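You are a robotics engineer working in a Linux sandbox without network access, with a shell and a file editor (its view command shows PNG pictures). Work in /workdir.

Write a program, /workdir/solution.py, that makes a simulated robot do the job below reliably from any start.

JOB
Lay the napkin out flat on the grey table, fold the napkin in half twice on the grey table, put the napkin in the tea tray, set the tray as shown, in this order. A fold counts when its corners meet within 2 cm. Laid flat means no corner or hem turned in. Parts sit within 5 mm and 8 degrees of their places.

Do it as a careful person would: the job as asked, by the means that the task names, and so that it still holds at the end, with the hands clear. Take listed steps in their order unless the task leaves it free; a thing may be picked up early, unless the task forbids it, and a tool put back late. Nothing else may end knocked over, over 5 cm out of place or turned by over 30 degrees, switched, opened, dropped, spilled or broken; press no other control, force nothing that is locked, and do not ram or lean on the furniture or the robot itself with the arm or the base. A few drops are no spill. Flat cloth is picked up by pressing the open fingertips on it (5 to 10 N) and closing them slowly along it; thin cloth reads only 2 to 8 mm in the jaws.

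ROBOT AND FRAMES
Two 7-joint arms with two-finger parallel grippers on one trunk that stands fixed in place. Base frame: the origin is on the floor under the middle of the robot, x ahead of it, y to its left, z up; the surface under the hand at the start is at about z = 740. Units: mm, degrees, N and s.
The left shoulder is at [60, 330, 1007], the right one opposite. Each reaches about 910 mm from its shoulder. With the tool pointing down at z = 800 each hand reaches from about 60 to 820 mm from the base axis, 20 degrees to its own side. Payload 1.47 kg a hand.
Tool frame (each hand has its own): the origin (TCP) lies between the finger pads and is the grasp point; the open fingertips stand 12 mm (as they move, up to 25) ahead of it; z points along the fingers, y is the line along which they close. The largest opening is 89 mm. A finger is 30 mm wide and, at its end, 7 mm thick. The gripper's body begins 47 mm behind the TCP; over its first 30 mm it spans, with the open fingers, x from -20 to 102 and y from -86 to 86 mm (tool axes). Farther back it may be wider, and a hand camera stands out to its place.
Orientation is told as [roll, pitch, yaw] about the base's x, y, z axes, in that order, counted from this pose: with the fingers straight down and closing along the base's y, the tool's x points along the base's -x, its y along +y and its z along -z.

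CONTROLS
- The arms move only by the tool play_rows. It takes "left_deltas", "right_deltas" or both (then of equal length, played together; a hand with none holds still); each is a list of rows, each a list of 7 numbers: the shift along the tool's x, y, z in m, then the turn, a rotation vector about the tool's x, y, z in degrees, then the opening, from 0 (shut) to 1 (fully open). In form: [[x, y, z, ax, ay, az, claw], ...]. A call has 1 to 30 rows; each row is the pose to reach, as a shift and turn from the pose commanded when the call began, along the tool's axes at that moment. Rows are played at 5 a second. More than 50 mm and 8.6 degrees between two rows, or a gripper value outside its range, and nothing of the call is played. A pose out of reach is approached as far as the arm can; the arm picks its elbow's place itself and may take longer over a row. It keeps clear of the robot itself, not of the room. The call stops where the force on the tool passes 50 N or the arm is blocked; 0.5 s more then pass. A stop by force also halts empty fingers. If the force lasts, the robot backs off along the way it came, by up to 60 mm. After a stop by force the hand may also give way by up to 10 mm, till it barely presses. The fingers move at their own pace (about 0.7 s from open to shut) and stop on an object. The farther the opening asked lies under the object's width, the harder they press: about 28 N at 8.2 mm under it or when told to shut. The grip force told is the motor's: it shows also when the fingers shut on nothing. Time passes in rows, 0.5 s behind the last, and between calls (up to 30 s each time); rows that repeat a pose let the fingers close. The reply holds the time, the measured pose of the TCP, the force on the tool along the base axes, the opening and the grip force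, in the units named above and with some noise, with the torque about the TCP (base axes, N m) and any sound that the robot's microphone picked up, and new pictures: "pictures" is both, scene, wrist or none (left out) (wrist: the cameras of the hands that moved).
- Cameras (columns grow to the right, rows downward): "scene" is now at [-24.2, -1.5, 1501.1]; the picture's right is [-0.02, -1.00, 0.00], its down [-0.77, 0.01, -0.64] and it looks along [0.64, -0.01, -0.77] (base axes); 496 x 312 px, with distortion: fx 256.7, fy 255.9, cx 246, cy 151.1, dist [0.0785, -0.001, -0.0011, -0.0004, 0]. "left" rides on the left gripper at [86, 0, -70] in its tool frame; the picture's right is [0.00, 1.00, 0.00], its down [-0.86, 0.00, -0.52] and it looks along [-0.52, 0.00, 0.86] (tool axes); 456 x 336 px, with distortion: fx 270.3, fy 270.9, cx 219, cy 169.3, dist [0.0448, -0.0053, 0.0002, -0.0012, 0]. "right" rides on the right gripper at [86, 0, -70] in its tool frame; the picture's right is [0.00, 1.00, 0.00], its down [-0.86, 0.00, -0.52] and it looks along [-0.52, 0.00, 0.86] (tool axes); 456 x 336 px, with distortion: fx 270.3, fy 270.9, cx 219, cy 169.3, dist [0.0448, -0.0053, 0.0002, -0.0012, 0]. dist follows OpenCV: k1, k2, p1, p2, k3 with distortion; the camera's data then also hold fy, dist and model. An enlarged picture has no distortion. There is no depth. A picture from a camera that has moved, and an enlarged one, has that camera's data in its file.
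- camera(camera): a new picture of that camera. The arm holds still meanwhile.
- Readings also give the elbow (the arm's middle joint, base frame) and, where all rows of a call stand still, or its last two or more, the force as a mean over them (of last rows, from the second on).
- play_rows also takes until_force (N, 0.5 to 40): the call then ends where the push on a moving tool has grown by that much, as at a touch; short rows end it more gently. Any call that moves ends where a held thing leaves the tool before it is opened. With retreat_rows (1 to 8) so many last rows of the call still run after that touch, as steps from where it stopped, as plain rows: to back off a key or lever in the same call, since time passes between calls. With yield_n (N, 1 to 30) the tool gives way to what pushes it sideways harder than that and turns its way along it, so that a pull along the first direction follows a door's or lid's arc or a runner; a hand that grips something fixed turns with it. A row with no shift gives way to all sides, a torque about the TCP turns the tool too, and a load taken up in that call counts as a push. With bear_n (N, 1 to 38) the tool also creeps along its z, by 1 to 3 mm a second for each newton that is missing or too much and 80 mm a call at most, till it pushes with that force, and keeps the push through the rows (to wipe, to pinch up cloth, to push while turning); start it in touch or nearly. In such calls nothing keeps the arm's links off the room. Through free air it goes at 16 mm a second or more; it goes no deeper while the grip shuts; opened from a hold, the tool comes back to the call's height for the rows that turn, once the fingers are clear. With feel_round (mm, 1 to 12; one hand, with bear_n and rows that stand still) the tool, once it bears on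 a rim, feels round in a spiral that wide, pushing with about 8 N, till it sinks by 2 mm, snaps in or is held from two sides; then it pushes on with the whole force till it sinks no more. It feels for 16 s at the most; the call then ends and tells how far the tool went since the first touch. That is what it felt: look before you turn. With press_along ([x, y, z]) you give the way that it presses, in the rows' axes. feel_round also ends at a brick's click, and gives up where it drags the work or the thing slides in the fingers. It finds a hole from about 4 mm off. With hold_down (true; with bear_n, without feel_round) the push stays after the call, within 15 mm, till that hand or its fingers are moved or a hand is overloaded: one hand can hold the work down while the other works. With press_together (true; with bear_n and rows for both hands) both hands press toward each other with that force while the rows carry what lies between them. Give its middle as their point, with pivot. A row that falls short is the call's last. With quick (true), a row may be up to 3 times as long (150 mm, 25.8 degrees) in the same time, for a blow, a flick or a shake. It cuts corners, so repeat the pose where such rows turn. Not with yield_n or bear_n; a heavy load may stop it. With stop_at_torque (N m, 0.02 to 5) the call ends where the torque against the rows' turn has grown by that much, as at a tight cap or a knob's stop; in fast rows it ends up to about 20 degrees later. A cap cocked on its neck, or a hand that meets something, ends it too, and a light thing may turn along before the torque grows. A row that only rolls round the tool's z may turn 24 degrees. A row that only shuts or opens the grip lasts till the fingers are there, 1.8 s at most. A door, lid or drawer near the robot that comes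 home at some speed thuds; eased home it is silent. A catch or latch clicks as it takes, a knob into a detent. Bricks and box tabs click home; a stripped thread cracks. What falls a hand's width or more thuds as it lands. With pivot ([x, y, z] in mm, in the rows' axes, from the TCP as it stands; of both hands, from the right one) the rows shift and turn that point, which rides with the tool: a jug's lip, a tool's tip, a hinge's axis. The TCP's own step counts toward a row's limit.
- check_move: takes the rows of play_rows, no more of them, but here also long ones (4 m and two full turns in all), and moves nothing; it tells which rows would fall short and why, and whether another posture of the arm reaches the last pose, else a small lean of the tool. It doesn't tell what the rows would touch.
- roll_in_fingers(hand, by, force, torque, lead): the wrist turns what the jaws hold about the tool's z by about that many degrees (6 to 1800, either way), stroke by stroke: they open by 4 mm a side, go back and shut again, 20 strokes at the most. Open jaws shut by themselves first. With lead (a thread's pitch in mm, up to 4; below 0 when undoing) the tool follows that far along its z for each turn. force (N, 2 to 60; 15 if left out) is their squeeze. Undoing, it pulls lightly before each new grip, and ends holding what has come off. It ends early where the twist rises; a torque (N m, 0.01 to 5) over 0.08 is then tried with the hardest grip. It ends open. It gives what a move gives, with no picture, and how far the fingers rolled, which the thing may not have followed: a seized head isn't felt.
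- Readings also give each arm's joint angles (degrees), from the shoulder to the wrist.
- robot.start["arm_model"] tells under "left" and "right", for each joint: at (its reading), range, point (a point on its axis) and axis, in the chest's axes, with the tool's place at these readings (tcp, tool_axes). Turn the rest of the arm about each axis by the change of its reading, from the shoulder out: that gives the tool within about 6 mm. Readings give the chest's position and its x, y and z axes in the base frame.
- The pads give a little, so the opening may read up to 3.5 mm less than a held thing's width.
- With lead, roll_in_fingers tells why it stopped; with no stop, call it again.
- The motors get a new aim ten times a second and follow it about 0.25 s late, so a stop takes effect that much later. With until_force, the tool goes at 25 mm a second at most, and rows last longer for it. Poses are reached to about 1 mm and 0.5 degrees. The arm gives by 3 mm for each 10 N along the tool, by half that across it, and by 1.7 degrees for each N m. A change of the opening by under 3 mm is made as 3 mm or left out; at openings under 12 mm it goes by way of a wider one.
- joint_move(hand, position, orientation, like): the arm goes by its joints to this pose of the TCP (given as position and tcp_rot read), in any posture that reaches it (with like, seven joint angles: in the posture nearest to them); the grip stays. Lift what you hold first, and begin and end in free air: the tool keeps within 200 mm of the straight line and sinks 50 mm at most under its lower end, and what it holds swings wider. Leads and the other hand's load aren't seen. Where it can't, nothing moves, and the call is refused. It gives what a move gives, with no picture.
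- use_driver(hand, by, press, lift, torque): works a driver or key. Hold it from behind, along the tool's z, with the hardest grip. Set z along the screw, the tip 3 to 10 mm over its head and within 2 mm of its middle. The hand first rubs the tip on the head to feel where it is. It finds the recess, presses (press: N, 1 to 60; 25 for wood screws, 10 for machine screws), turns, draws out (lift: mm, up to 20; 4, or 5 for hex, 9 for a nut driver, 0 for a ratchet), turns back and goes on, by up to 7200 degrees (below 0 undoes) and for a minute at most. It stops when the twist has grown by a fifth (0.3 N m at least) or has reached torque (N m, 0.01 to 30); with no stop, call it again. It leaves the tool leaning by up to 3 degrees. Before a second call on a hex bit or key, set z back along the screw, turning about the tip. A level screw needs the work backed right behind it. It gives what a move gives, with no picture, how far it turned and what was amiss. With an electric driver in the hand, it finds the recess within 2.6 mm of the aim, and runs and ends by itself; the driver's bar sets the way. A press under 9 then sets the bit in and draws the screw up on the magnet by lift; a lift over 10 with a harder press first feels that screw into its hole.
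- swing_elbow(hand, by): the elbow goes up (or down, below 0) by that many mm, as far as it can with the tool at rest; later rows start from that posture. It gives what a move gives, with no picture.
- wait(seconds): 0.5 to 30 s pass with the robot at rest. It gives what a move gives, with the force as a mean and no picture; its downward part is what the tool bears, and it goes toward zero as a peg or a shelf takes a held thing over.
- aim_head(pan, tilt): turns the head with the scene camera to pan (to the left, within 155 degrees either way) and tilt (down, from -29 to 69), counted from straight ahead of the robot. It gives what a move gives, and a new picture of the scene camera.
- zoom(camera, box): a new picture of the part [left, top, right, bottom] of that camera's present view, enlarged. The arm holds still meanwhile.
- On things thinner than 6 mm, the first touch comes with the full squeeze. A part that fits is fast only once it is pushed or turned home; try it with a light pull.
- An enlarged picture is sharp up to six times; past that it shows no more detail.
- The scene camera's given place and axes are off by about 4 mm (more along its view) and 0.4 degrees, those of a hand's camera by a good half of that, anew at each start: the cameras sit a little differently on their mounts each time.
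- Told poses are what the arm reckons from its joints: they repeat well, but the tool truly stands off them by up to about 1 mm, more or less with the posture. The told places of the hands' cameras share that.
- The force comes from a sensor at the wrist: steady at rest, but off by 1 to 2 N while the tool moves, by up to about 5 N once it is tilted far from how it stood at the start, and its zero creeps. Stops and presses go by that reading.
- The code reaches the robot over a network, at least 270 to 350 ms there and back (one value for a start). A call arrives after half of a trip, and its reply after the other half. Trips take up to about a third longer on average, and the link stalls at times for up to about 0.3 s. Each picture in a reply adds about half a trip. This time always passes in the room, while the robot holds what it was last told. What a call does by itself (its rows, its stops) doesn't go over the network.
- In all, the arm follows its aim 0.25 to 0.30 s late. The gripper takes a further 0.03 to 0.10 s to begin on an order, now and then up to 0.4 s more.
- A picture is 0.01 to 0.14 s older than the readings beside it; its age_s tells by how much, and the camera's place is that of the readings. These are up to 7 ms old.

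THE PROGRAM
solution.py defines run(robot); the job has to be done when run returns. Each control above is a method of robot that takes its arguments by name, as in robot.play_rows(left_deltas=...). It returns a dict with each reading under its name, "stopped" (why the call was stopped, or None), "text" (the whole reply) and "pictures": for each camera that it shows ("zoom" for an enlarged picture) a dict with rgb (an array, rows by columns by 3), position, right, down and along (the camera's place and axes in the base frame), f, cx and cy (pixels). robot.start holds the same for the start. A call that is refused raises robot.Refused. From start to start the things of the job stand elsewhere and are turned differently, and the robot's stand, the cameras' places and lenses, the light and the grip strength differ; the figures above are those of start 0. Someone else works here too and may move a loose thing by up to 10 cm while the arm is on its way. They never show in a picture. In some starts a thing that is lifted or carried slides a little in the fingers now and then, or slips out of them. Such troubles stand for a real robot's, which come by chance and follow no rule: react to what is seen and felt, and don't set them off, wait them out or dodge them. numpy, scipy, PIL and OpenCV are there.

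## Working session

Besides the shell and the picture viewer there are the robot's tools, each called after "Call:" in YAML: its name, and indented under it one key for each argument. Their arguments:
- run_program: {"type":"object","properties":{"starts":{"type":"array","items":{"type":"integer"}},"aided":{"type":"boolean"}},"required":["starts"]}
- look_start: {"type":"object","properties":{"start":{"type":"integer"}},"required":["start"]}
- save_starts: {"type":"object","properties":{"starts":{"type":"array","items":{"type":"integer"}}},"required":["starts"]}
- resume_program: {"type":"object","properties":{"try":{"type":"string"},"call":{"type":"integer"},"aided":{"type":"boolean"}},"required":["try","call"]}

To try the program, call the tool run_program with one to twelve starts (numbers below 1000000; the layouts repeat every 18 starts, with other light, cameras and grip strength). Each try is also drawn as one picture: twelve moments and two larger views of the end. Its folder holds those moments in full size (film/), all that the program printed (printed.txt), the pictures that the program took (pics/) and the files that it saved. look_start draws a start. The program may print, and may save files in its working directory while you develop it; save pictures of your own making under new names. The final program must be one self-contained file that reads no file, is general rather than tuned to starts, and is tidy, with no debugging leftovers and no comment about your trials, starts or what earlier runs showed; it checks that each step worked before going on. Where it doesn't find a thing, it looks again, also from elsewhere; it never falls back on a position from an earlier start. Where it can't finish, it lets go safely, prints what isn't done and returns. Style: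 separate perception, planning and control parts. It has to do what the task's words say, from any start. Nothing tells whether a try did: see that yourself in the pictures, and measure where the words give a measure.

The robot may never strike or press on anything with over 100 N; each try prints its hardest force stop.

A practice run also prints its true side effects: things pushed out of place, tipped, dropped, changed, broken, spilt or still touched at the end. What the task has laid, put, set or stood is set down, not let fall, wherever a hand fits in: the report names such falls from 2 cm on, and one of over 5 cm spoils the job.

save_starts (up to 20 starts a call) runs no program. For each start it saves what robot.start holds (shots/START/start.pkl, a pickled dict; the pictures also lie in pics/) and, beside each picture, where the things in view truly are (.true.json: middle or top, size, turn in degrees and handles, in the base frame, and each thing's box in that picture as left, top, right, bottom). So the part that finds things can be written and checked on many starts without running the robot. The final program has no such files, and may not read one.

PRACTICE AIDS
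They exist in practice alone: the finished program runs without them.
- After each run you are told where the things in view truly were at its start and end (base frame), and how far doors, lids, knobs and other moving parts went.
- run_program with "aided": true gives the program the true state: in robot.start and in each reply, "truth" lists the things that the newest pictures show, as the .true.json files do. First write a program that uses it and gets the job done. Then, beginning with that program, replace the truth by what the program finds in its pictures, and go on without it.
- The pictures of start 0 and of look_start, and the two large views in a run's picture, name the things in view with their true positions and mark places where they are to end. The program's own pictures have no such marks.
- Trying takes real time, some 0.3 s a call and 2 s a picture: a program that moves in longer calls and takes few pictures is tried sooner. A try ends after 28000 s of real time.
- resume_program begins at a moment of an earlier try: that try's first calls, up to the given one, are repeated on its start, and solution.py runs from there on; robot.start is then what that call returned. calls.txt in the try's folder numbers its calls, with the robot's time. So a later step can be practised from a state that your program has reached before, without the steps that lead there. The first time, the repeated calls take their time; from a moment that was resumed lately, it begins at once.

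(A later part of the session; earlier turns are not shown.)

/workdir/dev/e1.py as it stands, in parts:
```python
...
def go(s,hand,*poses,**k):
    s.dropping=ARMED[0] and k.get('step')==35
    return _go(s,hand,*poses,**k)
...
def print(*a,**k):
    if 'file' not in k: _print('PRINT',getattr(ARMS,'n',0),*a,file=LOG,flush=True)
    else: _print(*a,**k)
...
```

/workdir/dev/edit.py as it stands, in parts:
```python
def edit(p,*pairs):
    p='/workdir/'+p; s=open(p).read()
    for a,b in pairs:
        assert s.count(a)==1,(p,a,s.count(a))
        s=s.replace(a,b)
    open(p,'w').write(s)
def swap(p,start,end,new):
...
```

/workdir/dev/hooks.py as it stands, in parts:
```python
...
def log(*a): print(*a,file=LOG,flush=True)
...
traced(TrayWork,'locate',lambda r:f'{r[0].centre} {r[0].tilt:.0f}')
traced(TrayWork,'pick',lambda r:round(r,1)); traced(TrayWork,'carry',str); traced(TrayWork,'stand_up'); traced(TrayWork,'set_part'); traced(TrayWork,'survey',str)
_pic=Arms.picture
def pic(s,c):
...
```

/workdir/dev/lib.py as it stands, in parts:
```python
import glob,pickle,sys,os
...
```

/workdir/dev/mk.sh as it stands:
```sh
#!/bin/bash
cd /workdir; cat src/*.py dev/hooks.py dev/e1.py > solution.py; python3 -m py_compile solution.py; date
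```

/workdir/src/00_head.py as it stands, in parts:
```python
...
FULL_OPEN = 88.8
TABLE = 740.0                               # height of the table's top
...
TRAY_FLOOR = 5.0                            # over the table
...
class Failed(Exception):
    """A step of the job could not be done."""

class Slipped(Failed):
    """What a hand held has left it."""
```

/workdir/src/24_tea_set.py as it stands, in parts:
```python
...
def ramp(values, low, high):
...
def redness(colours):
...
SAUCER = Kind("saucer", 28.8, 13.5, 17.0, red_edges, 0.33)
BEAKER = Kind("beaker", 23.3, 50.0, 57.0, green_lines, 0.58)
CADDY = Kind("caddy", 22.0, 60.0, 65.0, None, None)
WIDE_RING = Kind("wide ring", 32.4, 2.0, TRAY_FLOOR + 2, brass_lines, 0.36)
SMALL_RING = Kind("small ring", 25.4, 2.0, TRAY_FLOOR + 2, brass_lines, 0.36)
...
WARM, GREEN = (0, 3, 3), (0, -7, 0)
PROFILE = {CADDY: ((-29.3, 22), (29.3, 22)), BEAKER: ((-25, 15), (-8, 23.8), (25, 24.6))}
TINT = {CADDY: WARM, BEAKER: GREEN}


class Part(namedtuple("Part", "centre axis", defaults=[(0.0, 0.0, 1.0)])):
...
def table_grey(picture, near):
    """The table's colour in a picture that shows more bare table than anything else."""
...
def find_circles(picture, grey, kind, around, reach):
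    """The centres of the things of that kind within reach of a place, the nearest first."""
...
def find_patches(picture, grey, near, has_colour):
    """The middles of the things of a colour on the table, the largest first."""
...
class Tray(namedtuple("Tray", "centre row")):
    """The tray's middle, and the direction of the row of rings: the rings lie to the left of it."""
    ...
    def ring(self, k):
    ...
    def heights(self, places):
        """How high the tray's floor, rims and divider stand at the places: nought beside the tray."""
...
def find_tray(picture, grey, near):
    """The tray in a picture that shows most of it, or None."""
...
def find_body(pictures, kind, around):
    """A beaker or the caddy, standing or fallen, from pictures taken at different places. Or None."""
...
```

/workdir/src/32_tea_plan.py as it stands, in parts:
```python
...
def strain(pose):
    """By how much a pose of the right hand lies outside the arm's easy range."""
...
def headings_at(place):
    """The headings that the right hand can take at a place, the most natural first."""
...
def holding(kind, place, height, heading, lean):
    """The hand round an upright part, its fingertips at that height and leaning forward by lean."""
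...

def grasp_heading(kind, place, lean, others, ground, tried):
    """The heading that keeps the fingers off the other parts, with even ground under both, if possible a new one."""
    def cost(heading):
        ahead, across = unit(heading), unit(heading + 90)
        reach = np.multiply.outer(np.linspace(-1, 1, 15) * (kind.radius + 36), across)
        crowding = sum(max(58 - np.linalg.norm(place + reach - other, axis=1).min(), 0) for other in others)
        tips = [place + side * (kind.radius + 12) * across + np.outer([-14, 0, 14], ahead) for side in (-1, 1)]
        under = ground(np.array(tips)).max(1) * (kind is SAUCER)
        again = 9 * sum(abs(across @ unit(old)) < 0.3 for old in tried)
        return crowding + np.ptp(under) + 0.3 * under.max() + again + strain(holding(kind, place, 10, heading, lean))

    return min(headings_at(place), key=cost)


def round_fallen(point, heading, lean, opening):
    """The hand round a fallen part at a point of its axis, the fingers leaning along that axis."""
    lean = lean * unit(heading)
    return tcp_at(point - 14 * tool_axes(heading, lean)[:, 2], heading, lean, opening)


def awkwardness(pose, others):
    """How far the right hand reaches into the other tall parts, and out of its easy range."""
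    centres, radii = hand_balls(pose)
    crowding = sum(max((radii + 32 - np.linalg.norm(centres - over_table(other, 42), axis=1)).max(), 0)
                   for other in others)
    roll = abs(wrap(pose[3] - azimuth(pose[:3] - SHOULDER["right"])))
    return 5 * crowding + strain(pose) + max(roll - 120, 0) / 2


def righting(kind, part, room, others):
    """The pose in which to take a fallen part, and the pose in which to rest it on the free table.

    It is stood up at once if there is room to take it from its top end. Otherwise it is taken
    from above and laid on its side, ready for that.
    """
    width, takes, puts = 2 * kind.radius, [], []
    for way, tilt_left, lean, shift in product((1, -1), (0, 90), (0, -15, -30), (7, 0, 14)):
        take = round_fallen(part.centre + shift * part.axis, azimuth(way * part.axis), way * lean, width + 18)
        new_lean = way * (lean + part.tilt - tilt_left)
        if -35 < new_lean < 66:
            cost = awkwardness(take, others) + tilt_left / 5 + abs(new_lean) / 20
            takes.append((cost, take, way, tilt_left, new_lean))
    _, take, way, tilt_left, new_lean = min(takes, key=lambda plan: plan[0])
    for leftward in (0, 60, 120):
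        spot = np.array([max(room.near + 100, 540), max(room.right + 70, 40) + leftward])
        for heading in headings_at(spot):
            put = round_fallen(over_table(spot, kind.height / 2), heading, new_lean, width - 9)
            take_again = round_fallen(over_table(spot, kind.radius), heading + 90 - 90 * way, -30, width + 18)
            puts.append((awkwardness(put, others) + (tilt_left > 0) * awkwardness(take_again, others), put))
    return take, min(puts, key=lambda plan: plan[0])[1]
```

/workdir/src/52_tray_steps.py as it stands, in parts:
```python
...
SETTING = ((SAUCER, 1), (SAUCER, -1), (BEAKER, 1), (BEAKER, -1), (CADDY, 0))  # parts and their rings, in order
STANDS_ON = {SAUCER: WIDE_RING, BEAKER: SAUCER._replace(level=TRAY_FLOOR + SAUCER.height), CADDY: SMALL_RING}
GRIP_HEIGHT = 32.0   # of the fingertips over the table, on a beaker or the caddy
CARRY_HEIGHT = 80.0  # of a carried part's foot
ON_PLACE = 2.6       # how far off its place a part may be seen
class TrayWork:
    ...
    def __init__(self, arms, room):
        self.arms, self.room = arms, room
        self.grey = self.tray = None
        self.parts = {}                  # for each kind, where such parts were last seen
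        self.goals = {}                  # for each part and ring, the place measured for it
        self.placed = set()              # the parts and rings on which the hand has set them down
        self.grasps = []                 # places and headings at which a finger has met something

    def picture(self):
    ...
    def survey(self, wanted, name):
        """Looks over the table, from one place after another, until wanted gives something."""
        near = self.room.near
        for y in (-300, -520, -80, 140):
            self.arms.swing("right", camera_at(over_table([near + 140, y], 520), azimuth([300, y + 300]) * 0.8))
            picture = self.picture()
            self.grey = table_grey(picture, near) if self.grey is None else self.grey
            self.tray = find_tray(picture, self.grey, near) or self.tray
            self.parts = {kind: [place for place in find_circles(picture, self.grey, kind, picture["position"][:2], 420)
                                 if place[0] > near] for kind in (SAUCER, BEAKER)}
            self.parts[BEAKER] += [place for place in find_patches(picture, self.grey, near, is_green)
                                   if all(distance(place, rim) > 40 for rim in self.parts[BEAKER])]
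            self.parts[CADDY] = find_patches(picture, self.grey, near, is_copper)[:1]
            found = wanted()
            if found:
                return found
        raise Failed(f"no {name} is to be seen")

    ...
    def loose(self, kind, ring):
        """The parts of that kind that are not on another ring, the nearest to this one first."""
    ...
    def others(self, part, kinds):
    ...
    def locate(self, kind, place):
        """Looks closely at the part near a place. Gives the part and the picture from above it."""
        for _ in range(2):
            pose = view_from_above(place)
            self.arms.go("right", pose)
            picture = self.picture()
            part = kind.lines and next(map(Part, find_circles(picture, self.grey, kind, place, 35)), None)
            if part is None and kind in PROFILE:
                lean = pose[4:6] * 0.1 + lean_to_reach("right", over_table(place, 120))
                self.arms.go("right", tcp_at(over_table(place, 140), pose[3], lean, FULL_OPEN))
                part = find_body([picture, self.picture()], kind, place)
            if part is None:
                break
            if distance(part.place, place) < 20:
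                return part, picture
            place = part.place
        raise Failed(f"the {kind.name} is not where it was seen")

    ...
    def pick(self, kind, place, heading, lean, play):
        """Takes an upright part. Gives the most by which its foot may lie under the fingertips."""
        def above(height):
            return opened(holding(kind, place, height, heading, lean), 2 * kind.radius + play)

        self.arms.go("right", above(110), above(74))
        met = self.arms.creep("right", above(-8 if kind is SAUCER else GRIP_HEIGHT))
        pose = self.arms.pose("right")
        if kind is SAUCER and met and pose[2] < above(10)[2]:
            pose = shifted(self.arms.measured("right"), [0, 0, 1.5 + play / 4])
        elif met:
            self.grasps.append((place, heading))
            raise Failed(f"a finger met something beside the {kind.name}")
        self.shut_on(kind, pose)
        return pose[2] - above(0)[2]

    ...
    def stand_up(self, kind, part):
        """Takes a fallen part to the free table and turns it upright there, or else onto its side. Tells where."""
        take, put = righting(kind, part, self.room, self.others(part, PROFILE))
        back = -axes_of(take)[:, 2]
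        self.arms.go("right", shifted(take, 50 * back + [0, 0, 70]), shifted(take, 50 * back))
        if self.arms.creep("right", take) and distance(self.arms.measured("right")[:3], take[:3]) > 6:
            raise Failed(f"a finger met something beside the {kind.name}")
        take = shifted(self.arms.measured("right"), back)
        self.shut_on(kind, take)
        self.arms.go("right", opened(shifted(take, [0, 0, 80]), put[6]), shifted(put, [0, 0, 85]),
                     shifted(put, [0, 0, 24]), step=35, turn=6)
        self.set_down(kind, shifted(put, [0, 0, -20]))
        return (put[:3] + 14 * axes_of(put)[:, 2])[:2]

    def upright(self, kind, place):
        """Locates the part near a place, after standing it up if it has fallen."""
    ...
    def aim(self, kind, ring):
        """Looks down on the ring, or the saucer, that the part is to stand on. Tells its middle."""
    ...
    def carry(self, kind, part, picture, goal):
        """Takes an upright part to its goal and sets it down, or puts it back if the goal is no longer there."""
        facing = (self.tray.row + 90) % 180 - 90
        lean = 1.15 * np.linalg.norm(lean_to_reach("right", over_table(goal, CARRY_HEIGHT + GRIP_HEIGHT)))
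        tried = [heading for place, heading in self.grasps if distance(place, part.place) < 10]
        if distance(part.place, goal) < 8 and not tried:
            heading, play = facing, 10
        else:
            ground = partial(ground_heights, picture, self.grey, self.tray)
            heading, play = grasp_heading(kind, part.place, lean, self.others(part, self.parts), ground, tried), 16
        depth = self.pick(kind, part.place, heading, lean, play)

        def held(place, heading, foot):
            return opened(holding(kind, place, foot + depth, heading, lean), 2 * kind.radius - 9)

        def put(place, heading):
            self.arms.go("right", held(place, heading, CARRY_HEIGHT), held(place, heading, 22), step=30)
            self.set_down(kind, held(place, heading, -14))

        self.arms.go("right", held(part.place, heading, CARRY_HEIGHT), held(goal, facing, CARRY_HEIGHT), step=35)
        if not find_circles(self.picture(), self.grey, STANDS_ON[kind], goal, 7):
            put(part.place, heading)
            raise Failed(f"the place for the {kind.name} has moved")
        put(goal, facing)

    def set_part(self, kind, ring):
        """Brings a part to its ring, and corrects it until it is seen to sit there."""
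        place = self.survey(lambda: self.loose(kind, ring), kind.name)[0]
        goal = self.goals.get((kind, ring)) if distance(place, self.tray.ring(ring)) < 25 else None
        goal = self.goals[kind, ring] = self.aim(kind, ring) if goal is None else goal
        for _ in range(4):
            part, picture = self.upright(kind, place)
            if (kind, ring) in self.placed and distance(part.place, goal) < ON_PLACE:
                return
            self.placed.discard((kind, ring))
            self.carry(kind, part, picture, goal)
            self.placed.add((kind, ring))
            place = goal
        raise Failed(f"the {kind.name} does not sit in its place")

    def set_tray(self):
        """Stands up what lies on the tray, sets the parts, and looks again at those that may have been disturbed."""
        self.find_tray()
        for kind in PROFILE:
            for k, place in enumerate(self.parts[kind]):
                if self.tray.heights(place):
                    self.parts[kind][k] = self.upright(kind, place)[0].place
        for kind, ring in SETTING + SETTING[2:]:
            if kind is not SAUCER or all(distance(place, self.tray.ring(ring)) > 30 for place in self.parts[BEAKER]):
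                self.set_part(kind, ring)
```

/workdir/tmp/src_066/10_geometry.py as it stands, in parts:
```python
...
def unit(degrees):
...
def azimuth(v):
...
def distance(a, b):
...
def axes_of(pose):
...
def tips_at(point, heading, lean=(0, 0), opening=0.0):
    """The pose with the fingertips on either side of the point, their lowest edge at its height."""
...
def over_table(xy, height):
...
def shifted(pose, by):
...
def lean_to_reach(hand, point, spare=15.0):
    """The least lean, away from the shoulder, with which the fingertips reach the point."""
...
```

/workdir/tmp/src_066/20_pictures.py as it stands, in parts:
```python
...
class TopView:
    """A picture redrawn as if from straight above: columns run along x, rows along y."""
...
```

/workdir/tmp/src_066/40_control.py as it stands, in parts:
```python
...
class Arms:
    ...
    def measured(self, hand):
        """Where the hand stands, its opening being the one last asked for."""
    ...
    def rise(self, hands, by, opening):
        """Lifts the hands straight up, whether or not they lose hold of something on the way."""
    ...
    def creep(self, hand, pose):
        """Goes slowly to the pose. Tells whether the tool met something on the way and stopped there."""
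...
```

```bash
cd /workdir; grep -l "place for the" runs/*/printed.txt runs/*/log.txt 2>/dev/null | tr '\n' ' '; cat > tmp/v7.py <<'E'
exec(open('/workdir/dev/lib.py').read())
from multiprocessing import Pool
def score(pic,grey,kind,around,reach=7):
    scale=0.4
    view = TopView(pic, around, reach + kind.radius + 5, scale, TABLE + kind.level)
    half = int((kind.radius + 4) / scale); steps = np.arange(-half, half + 1) * scale
    kernel = np.exp(-0.5 * (np.hypot(*np.meshgrid(steps, steps)) - kind.radius) ** 2)
    match = cv2.filter2D(kind.lines(view.tones - grey, scale) * view.seen, -1, kernel / kernel.sum())
    match[np.hypot(view.x - around[0], view.y - around[1]) > reach] = 0
    return match.max()
def shiny(colours, scale):
    red = np.maximum(redness(colours), ramp(colours[...,0], -0.3, -0.05)*(colours[...,2]<0.06)*(colours[...,1]>0.03))
    return ramp(np.hypot(*np.gradient(cv2.GaussianBlur(red.astype(np.float32), (0, 0), 1.0 / scale), scale)), 0, 0.22)
def one(d):
    grey=None; out=[]
    for f in sorted(glob.glob(d+'/pic_*.pkl'))[:70]:
        p=pickle.load(open(f,'rb')); pic=p['pic']; T=p['truth']
        if not T: continue
        if pic['position'][2]>1240:
            if grey is None and pic['position'][1]<-100: grey=table_grey(pic,[t for t in T if t['name']=='grey table'][0]['top'][0]-339.5)
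            continue
        if grey is None or abs(pic['along'][2])>0.95: continue
        foot=pic['position'][:2]+np.array(pic['along'][:2])/np.linalg.norm(pic['along'][:2])*86
        for s in [np.array(t['centre']) for t in T if t['name']=='red saucer' and abs(t['centre'][2]-752)<1]:
            on=any(t['name']=='green tea beaker' and distance(t['centre'][:2],s[:2])<8 and t['centre'][2]<790 for t in T)
            if distance(s[:2],foot)<45 and not on:
                K=(STANDS_ON[BEAKER],WIDE_RING)
                out.append((d[5:]+f[-8:-4],*[round(float(score(pic,grey,k,s[:2]+o)),2) for o in ([0,0],[0,16]) for k in K]))
    return out
with Pool(2) as P: R=sum(P.map(one,sorted(glob.glob('runs/06[0-7]*')+glob.glob('runs/05[0-8]*'))),[])
print(len(R)); R.sort(key=lambda r:r[1])
for r in R[:12]: print(r)
A=np.array([r[1:] for r in R]); print(np.percentile(A,[0,10,50,100],axis=0).round(2).tolist())
E
python3 tmp/v7.py
```

```text
runs/059_start200/printed.txt runs/067_start201/log.txt runs/067_start205/log.txt 38
('066_start246_053', 0.32, 0.29, 0.2, 0.17)
('067_start200_141', 0.33, 0.64, 0.27, 0.26)
('067_start201_185', 0.33, 0.58, 0.22, 0.23)
('067_start202_163', 0.36, 0.63, 0.21, 0.24)
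('067_start207_178', 0.37, 0.55, 0.26, 0.19)
('057_start180_243', 0.39, 0.54, 0.24, 0.26)
('057_start191_201', 0.39, 0.69, 0.27, 0.26)
('057_start195_197', 0.4, 0.64, 0.27, 0.28)
('067_start207_161', 0.4, 0.4, 0.25, 0.27)
('057_start189_195', 0.41, 0.66, 0.28, 0.34)
('067_start201_124', 0.43, 0.63, 0.27, 0.31)
('067_start202_146', 0.44, 0.54, 0.26, 0.3)
[[0.32, 0.29, 0.14, 0.17], [0.37, 0.52, 0.18, 0.24], [0.54, 0.61, 0.23, 0.3], [0.86, 0.74, 0.32, 0.42]]
```

```bash
cd /workdir; cat > tmp/v8.py <<'E'
exec(open('/workdir/dev/lib.py').read())
from multiprocessing import Pool
SO={'red saucer':WIDE_RING,'green tea beaker':STANDS_ON[BEAKER]._replace(least=0.2),'copper tea caddy':SMALL_RING}
def one(d):
    grey=None; out=[]
    for f in sorted(glob.glob(d+'/pic_*.pkl'))[:90]:
        p=pickle.load(open(f,'rb')); pic=p['pic']; T=p['truth']
        if not T: continue
        if pic['position'][2]>1240:
            if grey is None and pic['position'][1]<-100: grey=table_grey(pic,[t for t in T if t['name']=='grey table'][0]['top'][0]-339.5)
            continue
        held=[t for t in T if t['name'] in SO and t['centre'][2]>815]
        tr=[t for t in T if t['name']=='tea tray' and 'centre' in t]
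        if grey is None or not held or not tr: continue
        tr=Tray(np.array(tr[0]['centre'][:2]),tr[0]['yaw']+90); h=held[0]
        goal=min((tr.ring(k) for k in (-1,0,1)),key=lambda g:distance(g,h['centre'][:2]))
        c=find_circles(pic,grey,SO[h['name']],goal,20)
        out.append((h['name'],round(distance(c[0],goal),1) if c else 99,d[5:]+f[-8:-4]))
    return out
with Pool(2) as P: R=sum(P.map(one,sorted(glob.glob('runs/06[0-7]*')+glob.glob('runs/05[0-8]*'))),[])
for n in SO:
    r=sorted([x[1:] for x in R if x[0]==n])[::-1]; print(n,len(r),r[:5],r[len(r)//2][0])
E
python3 tmp/v8.py
```

```text
red saucer 66 [(5.9, '066_start251_025'), (5.7, '067_start201_065'), (5.5, '066_start251_014'), (5.3, '067_start201_090'), (5.3, '066_start251_042')] 2.4
green tea beaker 59 [(10.0, '067_start205_196'), (9.9, '067_start205_221'), (9.6, '067_start205_174'), (9.1, '067_start205_185'), (8.8, '067_start205_163')] 2.3
copper tea caddy 15 [(3.2, '067_start200_292'), (2.9, '057_start191_220'), (2.9, '057_start190_267'), (2.8, '057_start185_211'), (2.6, '067_start202_239')] 2.3
```

```bash
cd /workdir; cat > tmp/ed.py <<'E'
exec(open('/workdir/dev/edit.py').read())
P='src/32_tea_plan.py'
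swap(P,'def grasp_heading','def round_fallen','''def under_fingers(place, heading, runs, ground):
    """How high the ground stands under each of the two fingers, at these distances from the place between them."""
    ways = np.multiply.outer(np.multiply.outer((-1, 1), runs), unit(heading + 90))
    return ground(place + ways[:, :, None] + np.outer([-15, 0, 15], unit(heading))).max(2)


def grasp_heading(kind, place, lean, others, ground):
    """The heading that keeps the fingers off the other parts and, at a saucer, gives both low and even ground."""
    def cost(heading):
        reach = np.multiply.outer(np.linspace(-1, 1, 15) * (kind.radius + 36), unit(heading + 90))
        crowding = sum(max(58 - np.linalg.norm(place + reach - other, axis=1).min(), 0) for other in others)
        under = under_fingers(place, heading, kind.radius + np.arange(6, 24, 3), ground) * (kind is SAUCER)
        highest = under[:, :3].max(1)
        unevenness = np.ptp(highest) + highest.max() + under.mean()
        return crowding + unevenness + strain(holding(kind, place, 10, heading, lean))

    return min(headings_at(place), key=cost)


''')
swap(P,'def righting',None,'''Turning = namedtuple("Turning", "cost take way lean lies")


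def turnings(kind, part, tray, others):
    """The ways to take a fallen part and to turn it upright or onto its side.

    The hand's camera faces the part's top for way 1, its foot for way -1; lean is the fingers' after the turn.
    """
    tops = range(0, 360, 30) if part.tilt > 160 else [azimuth(part.axis)]
    for top, way, lies, lean, shift in product(tops, (1, -1), (False, True), (0, -15, -30), (7, 0, 14)):
        point, heading = part.centre + shift * part.axis, top + 90 - 90 * way
        ground = under_fingers(point[:2], heading, kind.radius + np.arange(0, 19, 3), tray.heights).max()
        lift = max(TABLE + max(ground + 2, 11) + 8 - lean / 5 - point[2], 0)
        take = round_fallen(point + [0, 0, lift], heading, way * lean, 2 * kind.radius + 18)
        turned = way * (lean + part.tilt - 90 * lies)
        if -35 < turned < 66:
            cost = awkwardness(take, others) + 18 * lies + abs(turned) / 20 + 3 * max(lift - 3, 0)
            yield Turning(cost, take, way, turned, lies)


def resting(kind, turning, room, others):
    """The pose in which the turned part rests on the free table, within easy reach for what comes next."""
    poses = []
    for leftward in (0, 60, 120):
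        spot = np.array([max(room.near + 100, 540), max(room.right + 70, 40) + leftward])
        for heading in headings_at(spot):
            put = round_fallen(over_table(spot, kind.height / 2), heading, turning.lean, 2 * kind.radius - 9)
            again = round_fallen(over_table(spot, kind.radius), heading + 90 - 90 * turning.way, -30, FULL_OPEN)
            poses.append((awkwardness(put, others) + turning.lies * awkwardness(again, others), put))
    return min(poses, key=lambda pair: pair[0])[1]


''')
edit(P,('return 5 * crowding + strain(pose) +','return 5 * crowding + strain(shifted(pose, [0, 0, 80] - 50 * axes_of(pose)[:, 2])) +'))
P='src/52_tray_steps.py'
edit(P,('''STANDS_ON = {SAUCER: WIDE_RING, BEAKER: SAUCER._replace(level=TRAY_FLOOR + SAUCER.height), CADDY: SMALL_RING}
''','''SET_SAUCER = SAUCER._replace(level=TRAY_FLOOR + SAUCER.height, least=0.2)     # glare can make it pale
STANDS_ON = {SAUCER: WIDE_RING, BEAKER: SET_SAUCER, CADDY: SMALL_RING}
'''),
('''        self.goals = {}                  # for each part and ring, the place measured for it
''','''        self.offsets = {}                # for each part and ring, how far from that ring its place was measured
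'''),
('''        self.grasps = []                 # places and headings at which a finger has met something
''',''),
('''        near = self.room.near
        for y in (-300, -520, -80, 140):''','''        near, tray = self.room.near, None
        for y in (-300, -520, -80, 140):'''),
('''            self.tray = find_tray(picture, self.grey, near) or self.tray
''','''            tray = tray or find_tray(picture, self.grey, near)
            self.tray = tray or self.tray
'''),
('''        elif met:
            self.grasps.append((place, heading))
            raise Failed(f"a finger met something beside the {kind.name}")
''','''        elif met:
            raise Blocked(f"a finger met something beside the {kind.name}")
'''),
('''        take, put = righting(kind, part, self.room, self.others(part, PROFILE))
''','''        others = self.others(part, PROFILE)
        turning = min(turnings(kind, part, self.tray, others), key=lambda way: way.cost)
        take, put = turning.take, resting(kind, turning, self.room, others)
'''),
('''        tried = [heading for place, heading in self.grasps if distance(place, part.place) < 10]
        if distance(part.place, goal) < 8 and not tried:
            heading, play = facing, 10
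        else:
            ground = partial(ground_heights, picture, self.grey, self.tray)
            heading, play = grasp_heading(kind, part.place, lean, self.others(part, self.parts), ground, tried), 16
        depth = self.pick(kind, part.place, heading, lean, play)
''','''        ground = partial(ground_heights, picture, self.grey, self.tray)
        heading = facing
        if distance(part.place, goal) > 5:
            heading = grasp_heading(kind, part.place, lean, self.others(part, self.parts), ground)
        depth = self.pick(kind, part.place, heading, lean, 10 if self.tray.heights(part.place) else 16)
'''),
('''        if not find_circles(self.picture(), self.grey, STANDS_ON[kind], goal, 7):
''','''        if all(distance(seen, goal) > 5 for seen in find_circles(self.picture(), self.grey, STANDS_ON[kind], goal, 20)):
'''),
('''            if part is None and kind in PROFILE:
''','''            if part is None and kind in PROFILE:
                patches = find_patches(picture, self.grey, self.room.near, HAS_COLOUR[kind])
                around = next((patch for patch in patches if distance(patch, place) < 25), place)
'''),
('find_body([picture, self.picture()], kind, place)','find_body([picture, self.picture()], kind, around)'),
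)
swap(P,'    def set_part','    def set_tray','''    def nudge(self, saucer, goal):
        """Sets the shut fingertips in a saucer that lies against a rim, and slides it towards the goal."""
        def tips(place, height):
            return tips_at(over_table(place, height), headings_at(goal)[0], lean_to_reach("right", over_table(goal, 0)))

        self.arms.rise(["right"], 50, 0)
        self.arms.go("right", tips(saucer.place, 60), tips(saucer.place, 40))
        self.arms.creep("right", tips(saucer.place, 5))
        height = self.arms.measured("right")[2] - tips(saucer.place, 0)[2]
        self.arms.go("right", *[tips(place, height) for place in (saucer.place, goal, goal)], step=4, bear_n=3)
        self.arms.rise(["right"], 70, 0)

    def set_part(self, kind, ring):
        """Brings a part to its ring, and corrects it until it is seen to sit there."""
        place = self.survey(lambda: self.loose(kind, ring), kind.name)[0]
        if (kind, ring) not in self.offsets or distance(place, self.tray.ring(ring)) > 25:
            self.offsets[kind, ring] = self.aim(kind, ring) - self.tray.ring(ring)
        goal = self.tray.ring(ring) + self.offsets[kind, ring]
        for _ in range(4):
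            part, picture = self.upright(kind, place)
            if (kind, ring) in self.placed and distance(part.place, goal) < ON_PLACE:
                return
            self.placed.discard((kind, ring))
            try:
                self.carry(kind, part, picture, goal)
            except Blocked:
                if kind is SAUCER and self.tray.heights(part.place):
                    rings = [self.tray.ring(k) + self.offsets[kind, ring] for k in (-1, 0, 1)]
                    self.nudge(part, min(rings, key=partial(distance, part.place)))
                raise
            self.placed.add((kind, ring))
            place = goal
        raise Failed(f"the {kind.name} does not sit in its place")

''')
edit('src/00_head.py',('''class Slipped(Failed):''','''class Blocked(Failed):
    """A finger has met something on its way round a part."""


class Slipped(Failed):'''))
edit('src/24_tea_set.py',('TINT = {CADDY: WARM, BEAKER: GREEN}\n','TINT = {CADDY: WARM, BEAKER: GREEN}\nHAS_COLOUR = {CADDY: is_copper, BEAKER: is_green}\n'))
E
python3 tmp/ed.py; cat > tmp/v9.py <<'E'
exec(open('/workdir/dev/lib.py').read())
from multiprocessing import Pool
def one(d):
    grey=None; out=[]; prev=None
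    for f in sorted(glob.glob(d+'/pic_*.pkl'))[:120]:
        p=pickle.load(open(f,'rb')); pic=p['pic']; T=p['truth']
        if pic['position'][2]>1240:
            if grey is None: near=[t for t in T if t['name']=='grey table'][0]['top'][0]-339.5; grey=table_grey(pic,near)
        elif prev is not None and abs(pic['along'][2])<0.95 and abs(prev['along'][2])>0.99:
            for t in T:
                kind={'green tea beaker':BEAKER,'copper tea caddy':CADDY}.get(t['name'])
                if kind and t['centre'][2]<800 and t['tilt']>20 and distance(t['centre'][:2],prev['position'][:2])<20 and len(out)<4:
                    place=prev['position'][:2]
                    around=next((q for q in find_patches(prev,grey,near,HAS_COLOUR[kind]) if distance(q,place)<25),place)
                    part=find_body([prev,pic],kind,around)
                    out.append(f"{d[-3:]}:{f[-7:-4]} {kind.name[0]} {t['tilt']} "+(f"{part.tilt:.0f} {(part.centre-t['centre']).round().astype(int)}" if part else 'NONE')+f" {distance(around,t['centre'][:2]):.0f}")
        prev=pic
    return out
with Pool(2) as P: print(' | '.join(sum(P.map(one,sorted(glob.glob('runs/06[67]*'))),[])))
E
OMP_NUM_THREADS=1 python3 tmp/v9.py
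```

```text
243:053 b 89 87 [ 1 -2  3] 9 | 243:067 b 163 177 [2 0 0] 5 | 245:053 b 89 89 [-1 -1  3] 4 | 246:053 b 91 56 [-1  0 -4] 6 | 246:067 b 89 87 [0 2 0] 6 | 248:053 b 56 54 [0 0 2] 7 | 248:067 b 89 77 [-2  1  0] 4 | 200:127 b 63 180 [-1  2 -2] 2 | 200:172 c 90 89 [-1  0  3] 1 | 201:153 b 89 88 [0 1 2] 8 | 202:192 c 96 95 [-1 -1  0] 0 | 202:203 c 90 91 [-1  0 -1] 4 | 203:102 b 180 178 [0 0 2] 3 | 203:115 b 180 179 [0 0 3] 2 | 203:128 b 180 178 [0 0 3] 2 | 203:141 b 180 178 [0 0 3] 2 | 205:229 b 53 46 [-1 -2 -3] 5 | 205:253 b 78 77 [ 0 -2  0] 3 | 205:264 b 89 87 [ 0 -1  0] 3 | 206:131 c 90 89 [1 1 0] 1 | 207:122 b 83 86 [ 0 -1  2] 3 | 207:133 b 89 91 [ 0 -1  3] 5 | 208:116 b 180 180 [1 1 3] 3 | 208:153 b 180 180 [1 2 3] 3 | 208:179 b 180 180 [1 1 3] 3 | 208:190 b 64 62 [0 0 2] 5 | 210:112 b 63 61 [0 1 0] 6 | 210:140 c 90 90 [-1  2 -2] 2 | 211:096 b 89 89 [-2 -1  0] 4 | 211:246 b 56 46 [-2  0 -2] 6 | 211:300 b 55 48 [-1  0 -2] 9 | 211:422 b 55 46 [-2 -1 -2] 6
```

```bash
cd /workdir; sed -i "s/traced(TrayWork,'stand_up');/traced(TrayWork,'stand_up'); traced(TrayWork,'nudge');/" dev/hooks.py; cat > dev/drops.sh <<'E'
#!/bin/bash
cd /workdir; for d in $(ls -d runs/$1_*); do echo -n "== ${d##*start} "; grep -E "^PRINT|^DROP|^DONE|^GAVE|Error|^nudge|^stand_up" $d/log.txt | sed "s/Trying again: //; s/PRINT //; s/ t [0-9.]*//; s/ w [0-9.]*//; s/ n / /; s/a finger met something beside the/met/; s/what was held has slipped out/SLIP/" | grep -v injected | cut -c1-60 | tr -s ' ' | tr '\n' ';' | cut -c1-520; echo; done
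E
bash dev/mk.sh
```

```text
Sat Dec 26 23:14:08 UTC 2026
```

Call:
run_program:
  starts: [200,201,203,204,205,208,209,211,212,213]
  aided: true

```text
start 200: the program ran to its end; ended at 472 s after 229 calls; force stops 0; side effects: none; picture: runs/068_start200/film.png
truly, at the start (base frame, mm): napkin middle [491.0, 306.0, 759.0], its own corners [[437.0, 329.0, 741.0], [508.0, 400.0, 746.0], [609.0, 294.0, 745.0], [447.0, 232.0, 743.0]], 34% lying open; grey table top [650.0, -185.0, 740.0], turned 90.0 degrees; tea tray top [599.0, -429.0, 745.0], turned -93.0 degrees; tea tray middle [602.0, -379.0, 749.0], turned -93.0 degrees; red saucer middle [407.0, -182.0, 755.0], turned -28.0 degrees; green tea beaker middle [392.0, -368.0, 774.0], turned -90.0 degrees; red saucer middle [392.0, -296.0, 756.0], turned -90.0 degrees; green tea beaker middle [401.0, -592.0, 765.0], turned -126.0 degrees; copper tea caddy middle [392.0, -504.0, 779.0], turned -90.0 degrees; cup board middle [392.0, -360.0, 744.0], turned -90.0 degrees
truly, at the end (base frame, mm): napkin middle [491.0, 306.0, 759.0], its own corners [[437.0, 329.0, 741.0], [508.0, 400.0, 746.0], [609.0, 294.0, 745.0], [447.0, 232.0, 743.0]], 34% lying open; grey table top [650.0, -185.0, 740.0], turned 90.0 degrees; tea tray top [599.0, -429.0, 745.0], turned -93.0 degrees; tea tray middle [602.0, -379.0, 749.0], turned -93.0 degrees; red saucer middle [533.0, -266.0, 752.0], turned -100.0 degrees; green tea beaker middle [680.0, -274.0, 779.0], turned -76.0 degrees; green tea beaker middle [534.0, -267.0, 779.0], turned -112.0 degrees; copper tea caddy middle [608.0, -271.0, 775.0], turned 24.0 degrees; cup board middle [388.0, -360.0, 744.0], turned -89.0 degrees

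start 201: the program ran to its end; ended at 409 s after 212 calls; force stops 0; side effects: none; picture: runs/068_start201/film.png
truly, at the start (base frame, mm): napkin middle [423.0, 373.0, 759.0], its own corners [[384.0, 388.0, 741.0], [456.0, 447.0, 746.0], [547.0, 358.0, 755.0], [359.0, 281.0, 741.0]], 33% lying open; grey table top [600.0, -85.0, 740.0], turned 90.0 degrees; tea tray top [528.0, -315.0, 745.0], turned -90.0 degrees; tea tray middle [528.0, -265.0, 749.0], turned -90.0 degrees; red saucer middle [530.0, -32.0, 747.0], turned -64.0 degrees; green tea beaker middle [342.0, -268.0, 774.0], turned -90.0 degrees; red saucer middle [342.0, -196.0, 756.0], turned -90.0 degrees; green tea beaker middle [360.0, -370.0, 774.0], turned 72.0 degrees; copper tea caddy middle [386.0, -475.0, 770.0], turned 126.0 degrees; cup board middle [342.0, -260.0, 744.0], turned -90.0 degrees; tea tray leaflet middle [793.0, 39.0, 873.0], turned -94.0 degrees
truly, at the end (base frame, mm): napkin middle [423.0, 373.0, 759.0], its own corners [[384.0, 388.0, 741.0], [456.0, 447.0, 746.0], [547.0, 358.0, 755.0], [359.0, 281.0, 741.0]], 33% lying open; grey table top [600.0, -85.0, 740.0], turned 90.0 degrees; tea tray top [528.0, -315.0, 745.0], turned -90.0 degrees; tea tray middle [528.0, -265.0, 749.0], turned -90.0 degrees; red saucer middle [600.0, -157.0, 752.0], turned -133.0 degrees; green tea beaker middle [598.0, -157.0, 779.0], turned 177.0 degrees; red saucer middle [454.0, -157.0, 752.0], turned 173.0 degrees; green tea beaker middle [453.0, -157.0, 779.0], turned 58.0 degrees; copper tea caddy middle [528.0, -157.0, 775.0], turned 170.0 degrees; cup board middle [342.0, -260.0, 744.0], turned -90.0 degrees

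start 203: the program ran to its end; ended at 449 s after 237 calls; force stops 0; side effects: none; picture: runs/068_start203/film.png
truly, at the start (base frame, mm): napkin middle [630.0, 164.0, 759.0], its own corners [[588.0, 214.0, 750.0], [688.0, 228.0, 746.0], [744.0, 110.0, 741.0], [573.0, 102.0, 743.0]], 33% lying open; grey table top [750.0, -235.0, 740.0], turned 90.0 degrees; tea tray top [684.0, -476.0, 745.0], turned -91.0 degrees; tea tray middle [684.0, -426.0, 749.0], turned -91.0 degrees; red saucer middle [502.0, -143.0, 747.0], turned -31.0 degrees; green tea beaker middle [492.0, -418.0, 774.0], turned -90.0 degrees; red saucer middle [492.0, -346.0, 756.0], turned -90.0 degrees; green tea beaker middle [503.0, -503.0, 774.0], turned -147.0 degrees; copper tea caddy middle [510.0, -636.0, 770.0], turned 136.0 degrees; cup board middle [492.0, -410.0, 744.0], turned -90.0 degrees
truly, at the end (base frame, mm): napkin middle [630.0, 164.0, 759.0], its own corners [[588.0, 214.0, 750.0], [688.0, 228.0, 746.0], [744.0, 110.0, 741.0], [573.0, 102.0, 743.0]], 33% lying open; grey table top [750.0, -235.0, 740.0], turned 90.0 degrees; tea tray top [684.0, -476.0, 745.0], turned -91.0 degrees; tea tray middle [684.0, -426.0, 749.0], turned -91.0 degrees; red saucer middle [614.0, -316.0, 752.0], turned -52.0 degrees; green tea beaker middle [760.0, -317.0, 779.0], turned -50.0 degrees; red saucer middle [759.0, -318.0, 752.0], turned -102.0 degrees; green tea beaker middle [615.0, -316.0, 779.0], turned -65.0 degrees; copper tea caddy middle [687.0, -317.0, 775.0], turned 168.0 degrees; cup board middle [492.0, -410.0, 744.0], turned -90.0 degrees
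truly, parts that move: green mailer left front ear turns from 90 (shut) to 0 (open) degrees: -0 at the start, -0 to -0 on the way, -0 at the end

start 204: the program ran to its end; ended at 367 s after 194 calls; force stops 0; side effects: none; picture: runs/068_start204/film.png
truly, at the start (base frame, mm): napkin middle [536.0, 261.0, 757.0], its own corners [[479.0, 323.0, 750.0], [558.0, 343.0, 752.0], [664.0, 244.0, 741.0], [463.0, 182.0, 741.0]], 34% lying open; grey table top [650.0, -185.0, 740.0], turned 90.0 degrees; tea tray top [582.0, -463.0, 745.0], turned -85.0 degrees; tea tray middle [578.0, -413.0, 749.0], turned -85.0 degrees; red saucer middle [392.0, -220.0, 756.0], turned -90.0 degrees; green tea beaker middle [392.0, -368.0, 774.0], turned -90.0 degrees; red saucer middle [392.0, -296.0, 756.0], turned -90.0 degrees; green tea beaker middle [392.0, -436.0, 774.0], turned -90.0 degrees; copper tea caddy middle [395.0, -589.0, 770.0], turned 39.0 degrees; cup board middle [392.0, -360.0, 744.0], turned -90.0 degrees
truly, at the end (base frame, mm): napkin middle [536.0, 261.0, 757.0], its own corners [[479.0, 323.0, 750.0], [558.0, 343.0, 752.0], [664.0, 244.0, 741.0], [463.0, 182.0, 741.0]], 34% lying open; grey table top [650.0, -185.0, 740.0], turned 90.0 degrees; tea tray top [582.0, -463.0, 745.0], turned -85.0 degrees; tea tray middle [578.0, -413.0, 749.0], turned -85.0 degrees; red saucer middle [496.0, -313.0, 752.0], turned 15.0 degrees; green tea beaker middle [642.0, -300.0, 779.0], turned 11.0 degrees; red saucer middle [642.0, -300.0, 752.0], turned 176.0 degrees; green tea beaker middle [496.0, -312.0, 779.0], turned -71.0 degrees; copper tea caddy middle [567.0, -306.0, 775.0], turned 117.0 degrees; cup board middle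 [392.0, -360.0, 744.0], turned -90.0 degrees

start 205: the program ran to its end; ended at 481 s after 240 calls; force stops 0; side effects: none; picture: runs/068_start205/film.png
truly, at the start (base frame, mm): napkin middle [511.0, 256.0, 761.0], its own corners [[458.0, 283.0, 741.0], [546.0, 337.0, 746.0], [605.0, 231.0, 767.0], [462.0, 174.0, 742.0]], 33% lying open; grey table top [650.0, -235.0, 740.0], turned 90.0 degrees; tea tray top [607.0, -469.0, 745.0], turned -90.0 degrees; tea tray middle [607.0, -419.0, 749.0], turned -90.0 degrees; red saucer middle [392.0, -270.0, 756.0], turned -90.0 degrees; green tea beaker middle [415.0, -419.0, 774.0], turned -19.0 degrees; red saucer middle [392.0, -346.0, 756.0], turned -90.0 degrees; green tea beaker middle [417.0, -639.0, 765.0], turned -41.0 degrees; copper tea caddy middle [469.0, -495.0, 771.0], turned 71.0 degrees; cup board middle [392.0, -410.0, 744.0], turned -90.0 degrees
truly, at the end (base frame, mm): napkin middle [511.0, 256.0, 761.0], its own corners [[458.0, 283.0, 741.0], [546.0, 337.0, 746.0], [605.0, 231.0, 767.0], [462.0, 174.0, 742.0]], 33% lying open; grey table top [650.0, -235.0, 740.0], turned 90.0 degrees; tea tray top [607.0, -469.0, 745.0], turned -90.0 degrees; tea tray middle [607.0, -419.0, 749.0], turned -90.0 degrees; red saucer middle [534.0, -311.0, 752.0], turned -146.0 degrees; green tea beaker middle [679.0, -313.0, 779.0], turned -6.0 degrees; red saucer middle [680.0, -312.0, 752.0], turned 3.0 degrees; green tea beaker middle [533.0, -312.0, 779.0], turned -65.0 degrees; copper tea caddy middle [608.0, -312.0, 775.0], turned 117.0 degrees; cup board middle [392.0, -410.0, 744.0], turned -90.0 degrees

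start 208: the program ran to its end; ended at 524 s after 258 calls; force stops 0; side effects: none; picture: runs/068_start208/film.png
truly, at the start (base frame, mm): napkin middle [531.0, 195.0, 758.0], its own corners [[509.0, 224.0, 741.0], [587.0, 261.0, 759.0], [638.0, 106.0, 741.0], [457.0, 156.0, 742.0]], 34% lying open; grey table top [650.0, -235.0, 740.0], turned 90.0 degrees; tea tray top [604.0, -490.0, 745.0], turned -90.0 degrees; tea tray middle [604.0, -440.0, 749.0], turned -90.0 degrees; red saucer middle [407.0, -214.0, 752.0], turned 100.0 degrees; green tea beaker middle [392.0, -418.0, 774.0], turned -90.0 degrees; red saucer middle [392.0, -346.0, 756.0], turned -90.0 degrees; green tea beaker middle [415.0, -486.0, 774.0], turned -94.0 degrees; copper tea caddy middle [430.0, -632.0, 770.0], turned -152.0 degrees; cup board middle [392.0, -410.0, 744.0], turned -90.0 degrees; tea tray leaflet middle [849.0, -96.0, 873.0], turned -90.0 degrees
truly, at the end (base frame, mm): napkin middle [531.0, 195.0, 758.0], its own corners [[509.0, 224.0, 741.0], [587.0, 261.0, 758.0], [638.0, 106.0, 741.0], [457.0, 156.0, 743.0]], 34% lying open; grey table top [650.0, -235.0, 740.0], turned 90.0 degrees; tea tray top [606.0, -491.0, 745.0], turned -91.0 degrees; tea tray middle [607.0, -441.0, 749.0], turned -91.0 degrees; red saucer middle [536.0, -330.0, 752.0], turned -35.0 degrees; green tea beaker middle [684.0, -334.0, 779.0], turned -46.0 degrees; red saucer middle [684.0, -335.0, 752.0], turned 7.0 degrees; green tea beaker middle [535.0, -329.0, 779.0], turned 39.0 degrees; copper tea caddy middle [611.0, -332.0, 775.0], turned -102.0 degrees; cup board middle [389.0, -410.0, 744.0], turned -89.0 degrees

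start 209: the program ran to its end; ended at 471 s after 240 calls; force stops 0; side effects: none; picture: runs/068_start209/film.png
truly, at the start (base frame, mm): napkin middle [587.0, 320.0, 757.0], its own corners [[526.0, 352.0, 740.0], [611.0, 405.0, 748.0], [722.0, 299.0, 741.0], [541.0, 239.0, 743.0]], 35% lying open; grey table top [700.0, -135.0, 740.0], turned 90.0 degrees; tea tray top [645.0, -408.0, 745.0], turned -95.0 degrees; tea tray middle [649.0, -358.0, 749.0], turned -95.0 degrees; red saucer middle [524.0, -80.0, 747.0], turned 177.0 degrees; green tea beaker middle [442.0, -318.0, 774.0], turned -90.0 degrees; red saucer middle [442.0, -246.0, 756.0], turned -90.0 degrees; green tea beaker middle [442.0, -386.0, 774.0], turned -90.0 degrees; copper tea caddy middle [442.0, -454.0, 779.0], turned -90.0 degrees; cup board middle [442.0, -310.0, 744.0], turned -90.0 degrees
truly, at the end (base frame, mm): napkin middle [587.0, 320.0, 757.0], its own corners [[526.0, 352.0, 740.0], [611.0, 405.0, 748.0], [722.0, 299.0, 741.0], [541.0, 239.0, 743.0]], 35% lying open; grey table top [700.0, -135.0, 740.0], turned 90.0 degrees; tea tray top [646.0, -409.0, 745.0], turned -95.0 degrees; tea tray middle [650.0, -359.0, 749.0], turned -95.0 degrees; red saucer middle [733.0, -259.0, 752.0], turned 144.0 degrees; green tea beaker middle [734.0, -259.0, 779.0], turned -82.0 degrees; red saucer middle [587.0, -245.0, 752.0], turned 99.0 degrees; green tea beaker middle [586.0, -246.0, 779.0], turned -36.0 degrees; copper tea caddy middle [661.0, -252.0, 775.0], turned 94.0 degrees; cup board middle [442.0, -310.0, 744.0], turned -90.0 degrees

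start 211: the program ran to its end; ended at 566 s after 285 calls; force stops 0; side effects: none; picture: runs/068_start211/film.png
truly, at the start (base frame, mm): napkin middle [653.0, 408.0, 758.0], its own corners [[547.0, 418.0, 741.0], [652.0, 494.0, 745.0], [792.0, 414.0, 741.0], [610.0, 330.0, 741.0]], 35% lying open; grey table top [750.0, -35.0, 740.0], turned 90.0 degrees; tea tray top [678.0, -306.0, 745.0], turned -97.0 degrees; tea tray middle [684.0, -256.0, 749.0], turned -97.0 degrees; red saucer middle [492.0, -70.0, 756.0], turned -90.0 degrees; green tea beaker middle [492.0, -218.0, 774.0], turned -90.0 degrees; red saucer middle [492.0, -146.0, 756.0], turned -90.0 degrees; green tea beaker middle [499.0, -433.0, 765.0], turned -7.0 degrees; copper tea caddy middle [501.0, -327.0, 779.0], turned 18.0 degrees; cup board middle [492.0, -210.0, 744.0], turned -90.0 degrees
truly, at the end (base frame, mm): napkin middle [653.0, 408.0, 758.0], its own corners [[547.0, 418.0, 741.0], [652.0, 494.0, 745.0], [792.0, 414.0, 741.0], [610.0, 330.0, 741.0]], 35% lying open; grey table top [750.0, -35.0, 740.0], turned 90.0 degrees; tea tray top [673.0, -291.0, 745.0], turned -98.0 degrees; tea tray middle [680.0, -241.0, 749.0], turned -98.0 degrees; red saucer middle [622.0, -123.0, 752.0], turned 169.0 degrees; green tea beaker middle [766.0, -145.0, 779.0], turned -120.0 degrees; red saucer middle [765.0, -144.0, 752.0], turned 149.0 degrees; green tea beaker middle [620.0, -122.0, 779.0], turned 20.0 degrees; copper tea caddy middle [657.0, -158.0, 781.0], turned 6.0 degrees; cup board middle [493.0, -210.0, 744.0], turned -90.0 degrees

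start 212: the program ran to its end; ended at 466 s after 235 calls; force stops 0; side effects: none; picture: runs/068_start212/film.png
truly, at the start (base frame, mm): napkin middle [464.0, 275.0, 757.0], its own corners [[435.0, 300.0, 741.0], [527.0, 342.0, 748.0], [579.0, 199.0, 741.0], [416.0, 203.0, 741.0]], 36% lying open; grey table top [650.0, -185.0, 740.0], turned 90.0 degrees; tea tray top [601.0, -446.0, 745.0], turned -92.0 degrees; tea tray middle [603.0, -396.0, 749.0], turned -92.0 degrees; red saucer middle [402.0, -94.0, 747.0], turned -62.0 degrees; green tea beaker middle [392.0, -368.0, 774.0], turned -90.0 degrees; red saucer middle [392.0, -296.0, 756.0], turned -90.0 degrees; green tea beaker middle [392.0, -436.0, 774.0], turned -90.0 degrees; copper tea caddy middle [393.0, -591.0, 770.0], turned 34.0 degrees; cup board middle [392.0, -360.0, 744.0], turned -90.0 degrees
truly, at the end (base frame, mm): napkin middle [464.0, 275.0, 757.0], its own corners [[435.0, 300.0, 741.0], [527.0, 342.0, 748.0], [579.0, 199.0, 741.0], [416.0, 203.0, 741.0]], 36% lying open; grey table top [650.0, -185.0, 740.0], turned 90.0 degrees; tea tray top [602.0, -446.0, 745.0], turned -92.0 degrees; tea tray middle [603.0, -396.0, 749.0], turned -92.0 degrees; red saucer middle [535.0, -286.0, 752.0], turned -93.0 degrees; green tea beaker middle [680.0, -290.0, 779.0], turned -15.0 degrees; red saucer middle [680.0, -290.0, 752.0], turned 154.0 degrees; green tea beaker middle [533.0, -285.0, 779.0], turned -89.0 degrees; copper tea caddy middle [607.0, -289.0, 775.0], turned 7.0 degrees; cup board middle [394.0, -360.0, 744.0], turned -91.0 degrees

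start 213: the program ran to its end; ended at 464 s after 227 calls; force stops 0; side effects: none; picture: runs/068_start213/film.png
truly, at the start (base frame, mm): napkin middle [566.0, 354.0, 758.0], its own corners [[534.0, 374.0, 741.0], [585.0, 439.0, 748.0], [691.0, 336.0, 741.0], [519.0, 277.0, 741.0]], 33% lying open; grey table top [650.0, -85.0, 740.0], turned 90.0 degrees; tea tray top [598.0, -349.0, 745.0], turned -88.0 degrees; tea tray middle [596.0, -299.0, 749.0], turned -88.0 degrees; red saucer middle [406.0, -66.0, 752.0], turned 90.0 degrees; green tea beaker middle [408.0, -279.0, 774.0], turned -156.0 degrees; red saucer middle [396.0, -193.0, 756.0], turned -91.0 degrees; green tea beaker middle [416.0, -488.0, 765.0], turned 171.0 degrees; copper tea caddy middle [408.0, -416.0, 779.0], turned 85.0 degrees; cup board middle [395.0, -257.0, 744.0], turned -91.0 degrees
truly, at the end (base frame, mm): napkin middle [566.0, 354.0, 758.0], its own corners [[534.0, 374.0, 741.0], [585.0, 439.0, 748.0], [691.0, 336.0, 741.0], [519.0, 277.0, 741.0]], 33% lying open; grey table top [650.0, -85.0, 740.0], turned 90.0 degrees; tea tray top [597.0, -349.0, 745.0], turned -88.0 degrees; tea tray middle [595.0, -299.0, 749.0], turned -88.0 degrees; red saucer middle [518.0, -195.0, 752.0], turned 11.0 degrees; green tea beaker middle [664.0, -190.0, 779.0], turned -161.0 degrees; red saucer middle [664.0, -190.0, 752.0], turned 139.0 degrees; green tea beaker middle [518.0, -195.0, 779.0], turned 9.0 degrees; copper tea caddy middle [592.0, -193.0, 775.0], turned 47.0 degrees; cup board middle [390.0, -257.0, 744.0], turned -90.0 degrees
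```

```bash
cd /workdir; bash dev/drops.sh 068
```

```text
== 200 DROP 22;DROP 90;DROP 136;stand_up 155 caddy ;stand_up 166 caddy ;DONE;

== 201 DROP 22;39 SLIP.;DROP 106;DROP 154;DONE;

== 203 DROP 22;55 the saucer is not in the fingers.;DROP 109;stand_up 128 beaker ;stand_up 139 beaker ;DROP 179;DONE;

== 204 38 the saucer is not in the fingers.;DROP 92;DROP 136;DONE;

== 205 DROP 39;DROP 94;stand_up 113 beaker ;stand_up 155 caddy ;DROP 164;stand_up 197 caddy ;stand_up 208 caddy ;DONE;

== 208 DROP 39;DROP 103;stand_up 145 beaker ;155 SLIP.;DROP 200;DONE;

== 209 DROP 39;DROP 75;102 the beaker is not in the fingers.;DROP 164;stand_up 197 caddy ;stand_up 208 caddy ;DONE;

== 211 DROP 22;DROP 73;102 met beaker.;134 the place for the beaker has moved.;158 met beaker.;202 the place for the beaker has moved.;DROP 258;271 met caddy.;GAVE UP met caddy;

== 212 DROP 22;55 the saucer is not in the fingers.;DROP 109;DROP 155;stand_up 172 caddy ;stand_up 183 caddy ;DONE;

== 213 DROP 22;DROP 101;stand_up 132 beaker ;stand_up 143 beaker ;DROP 169;DONE;
```

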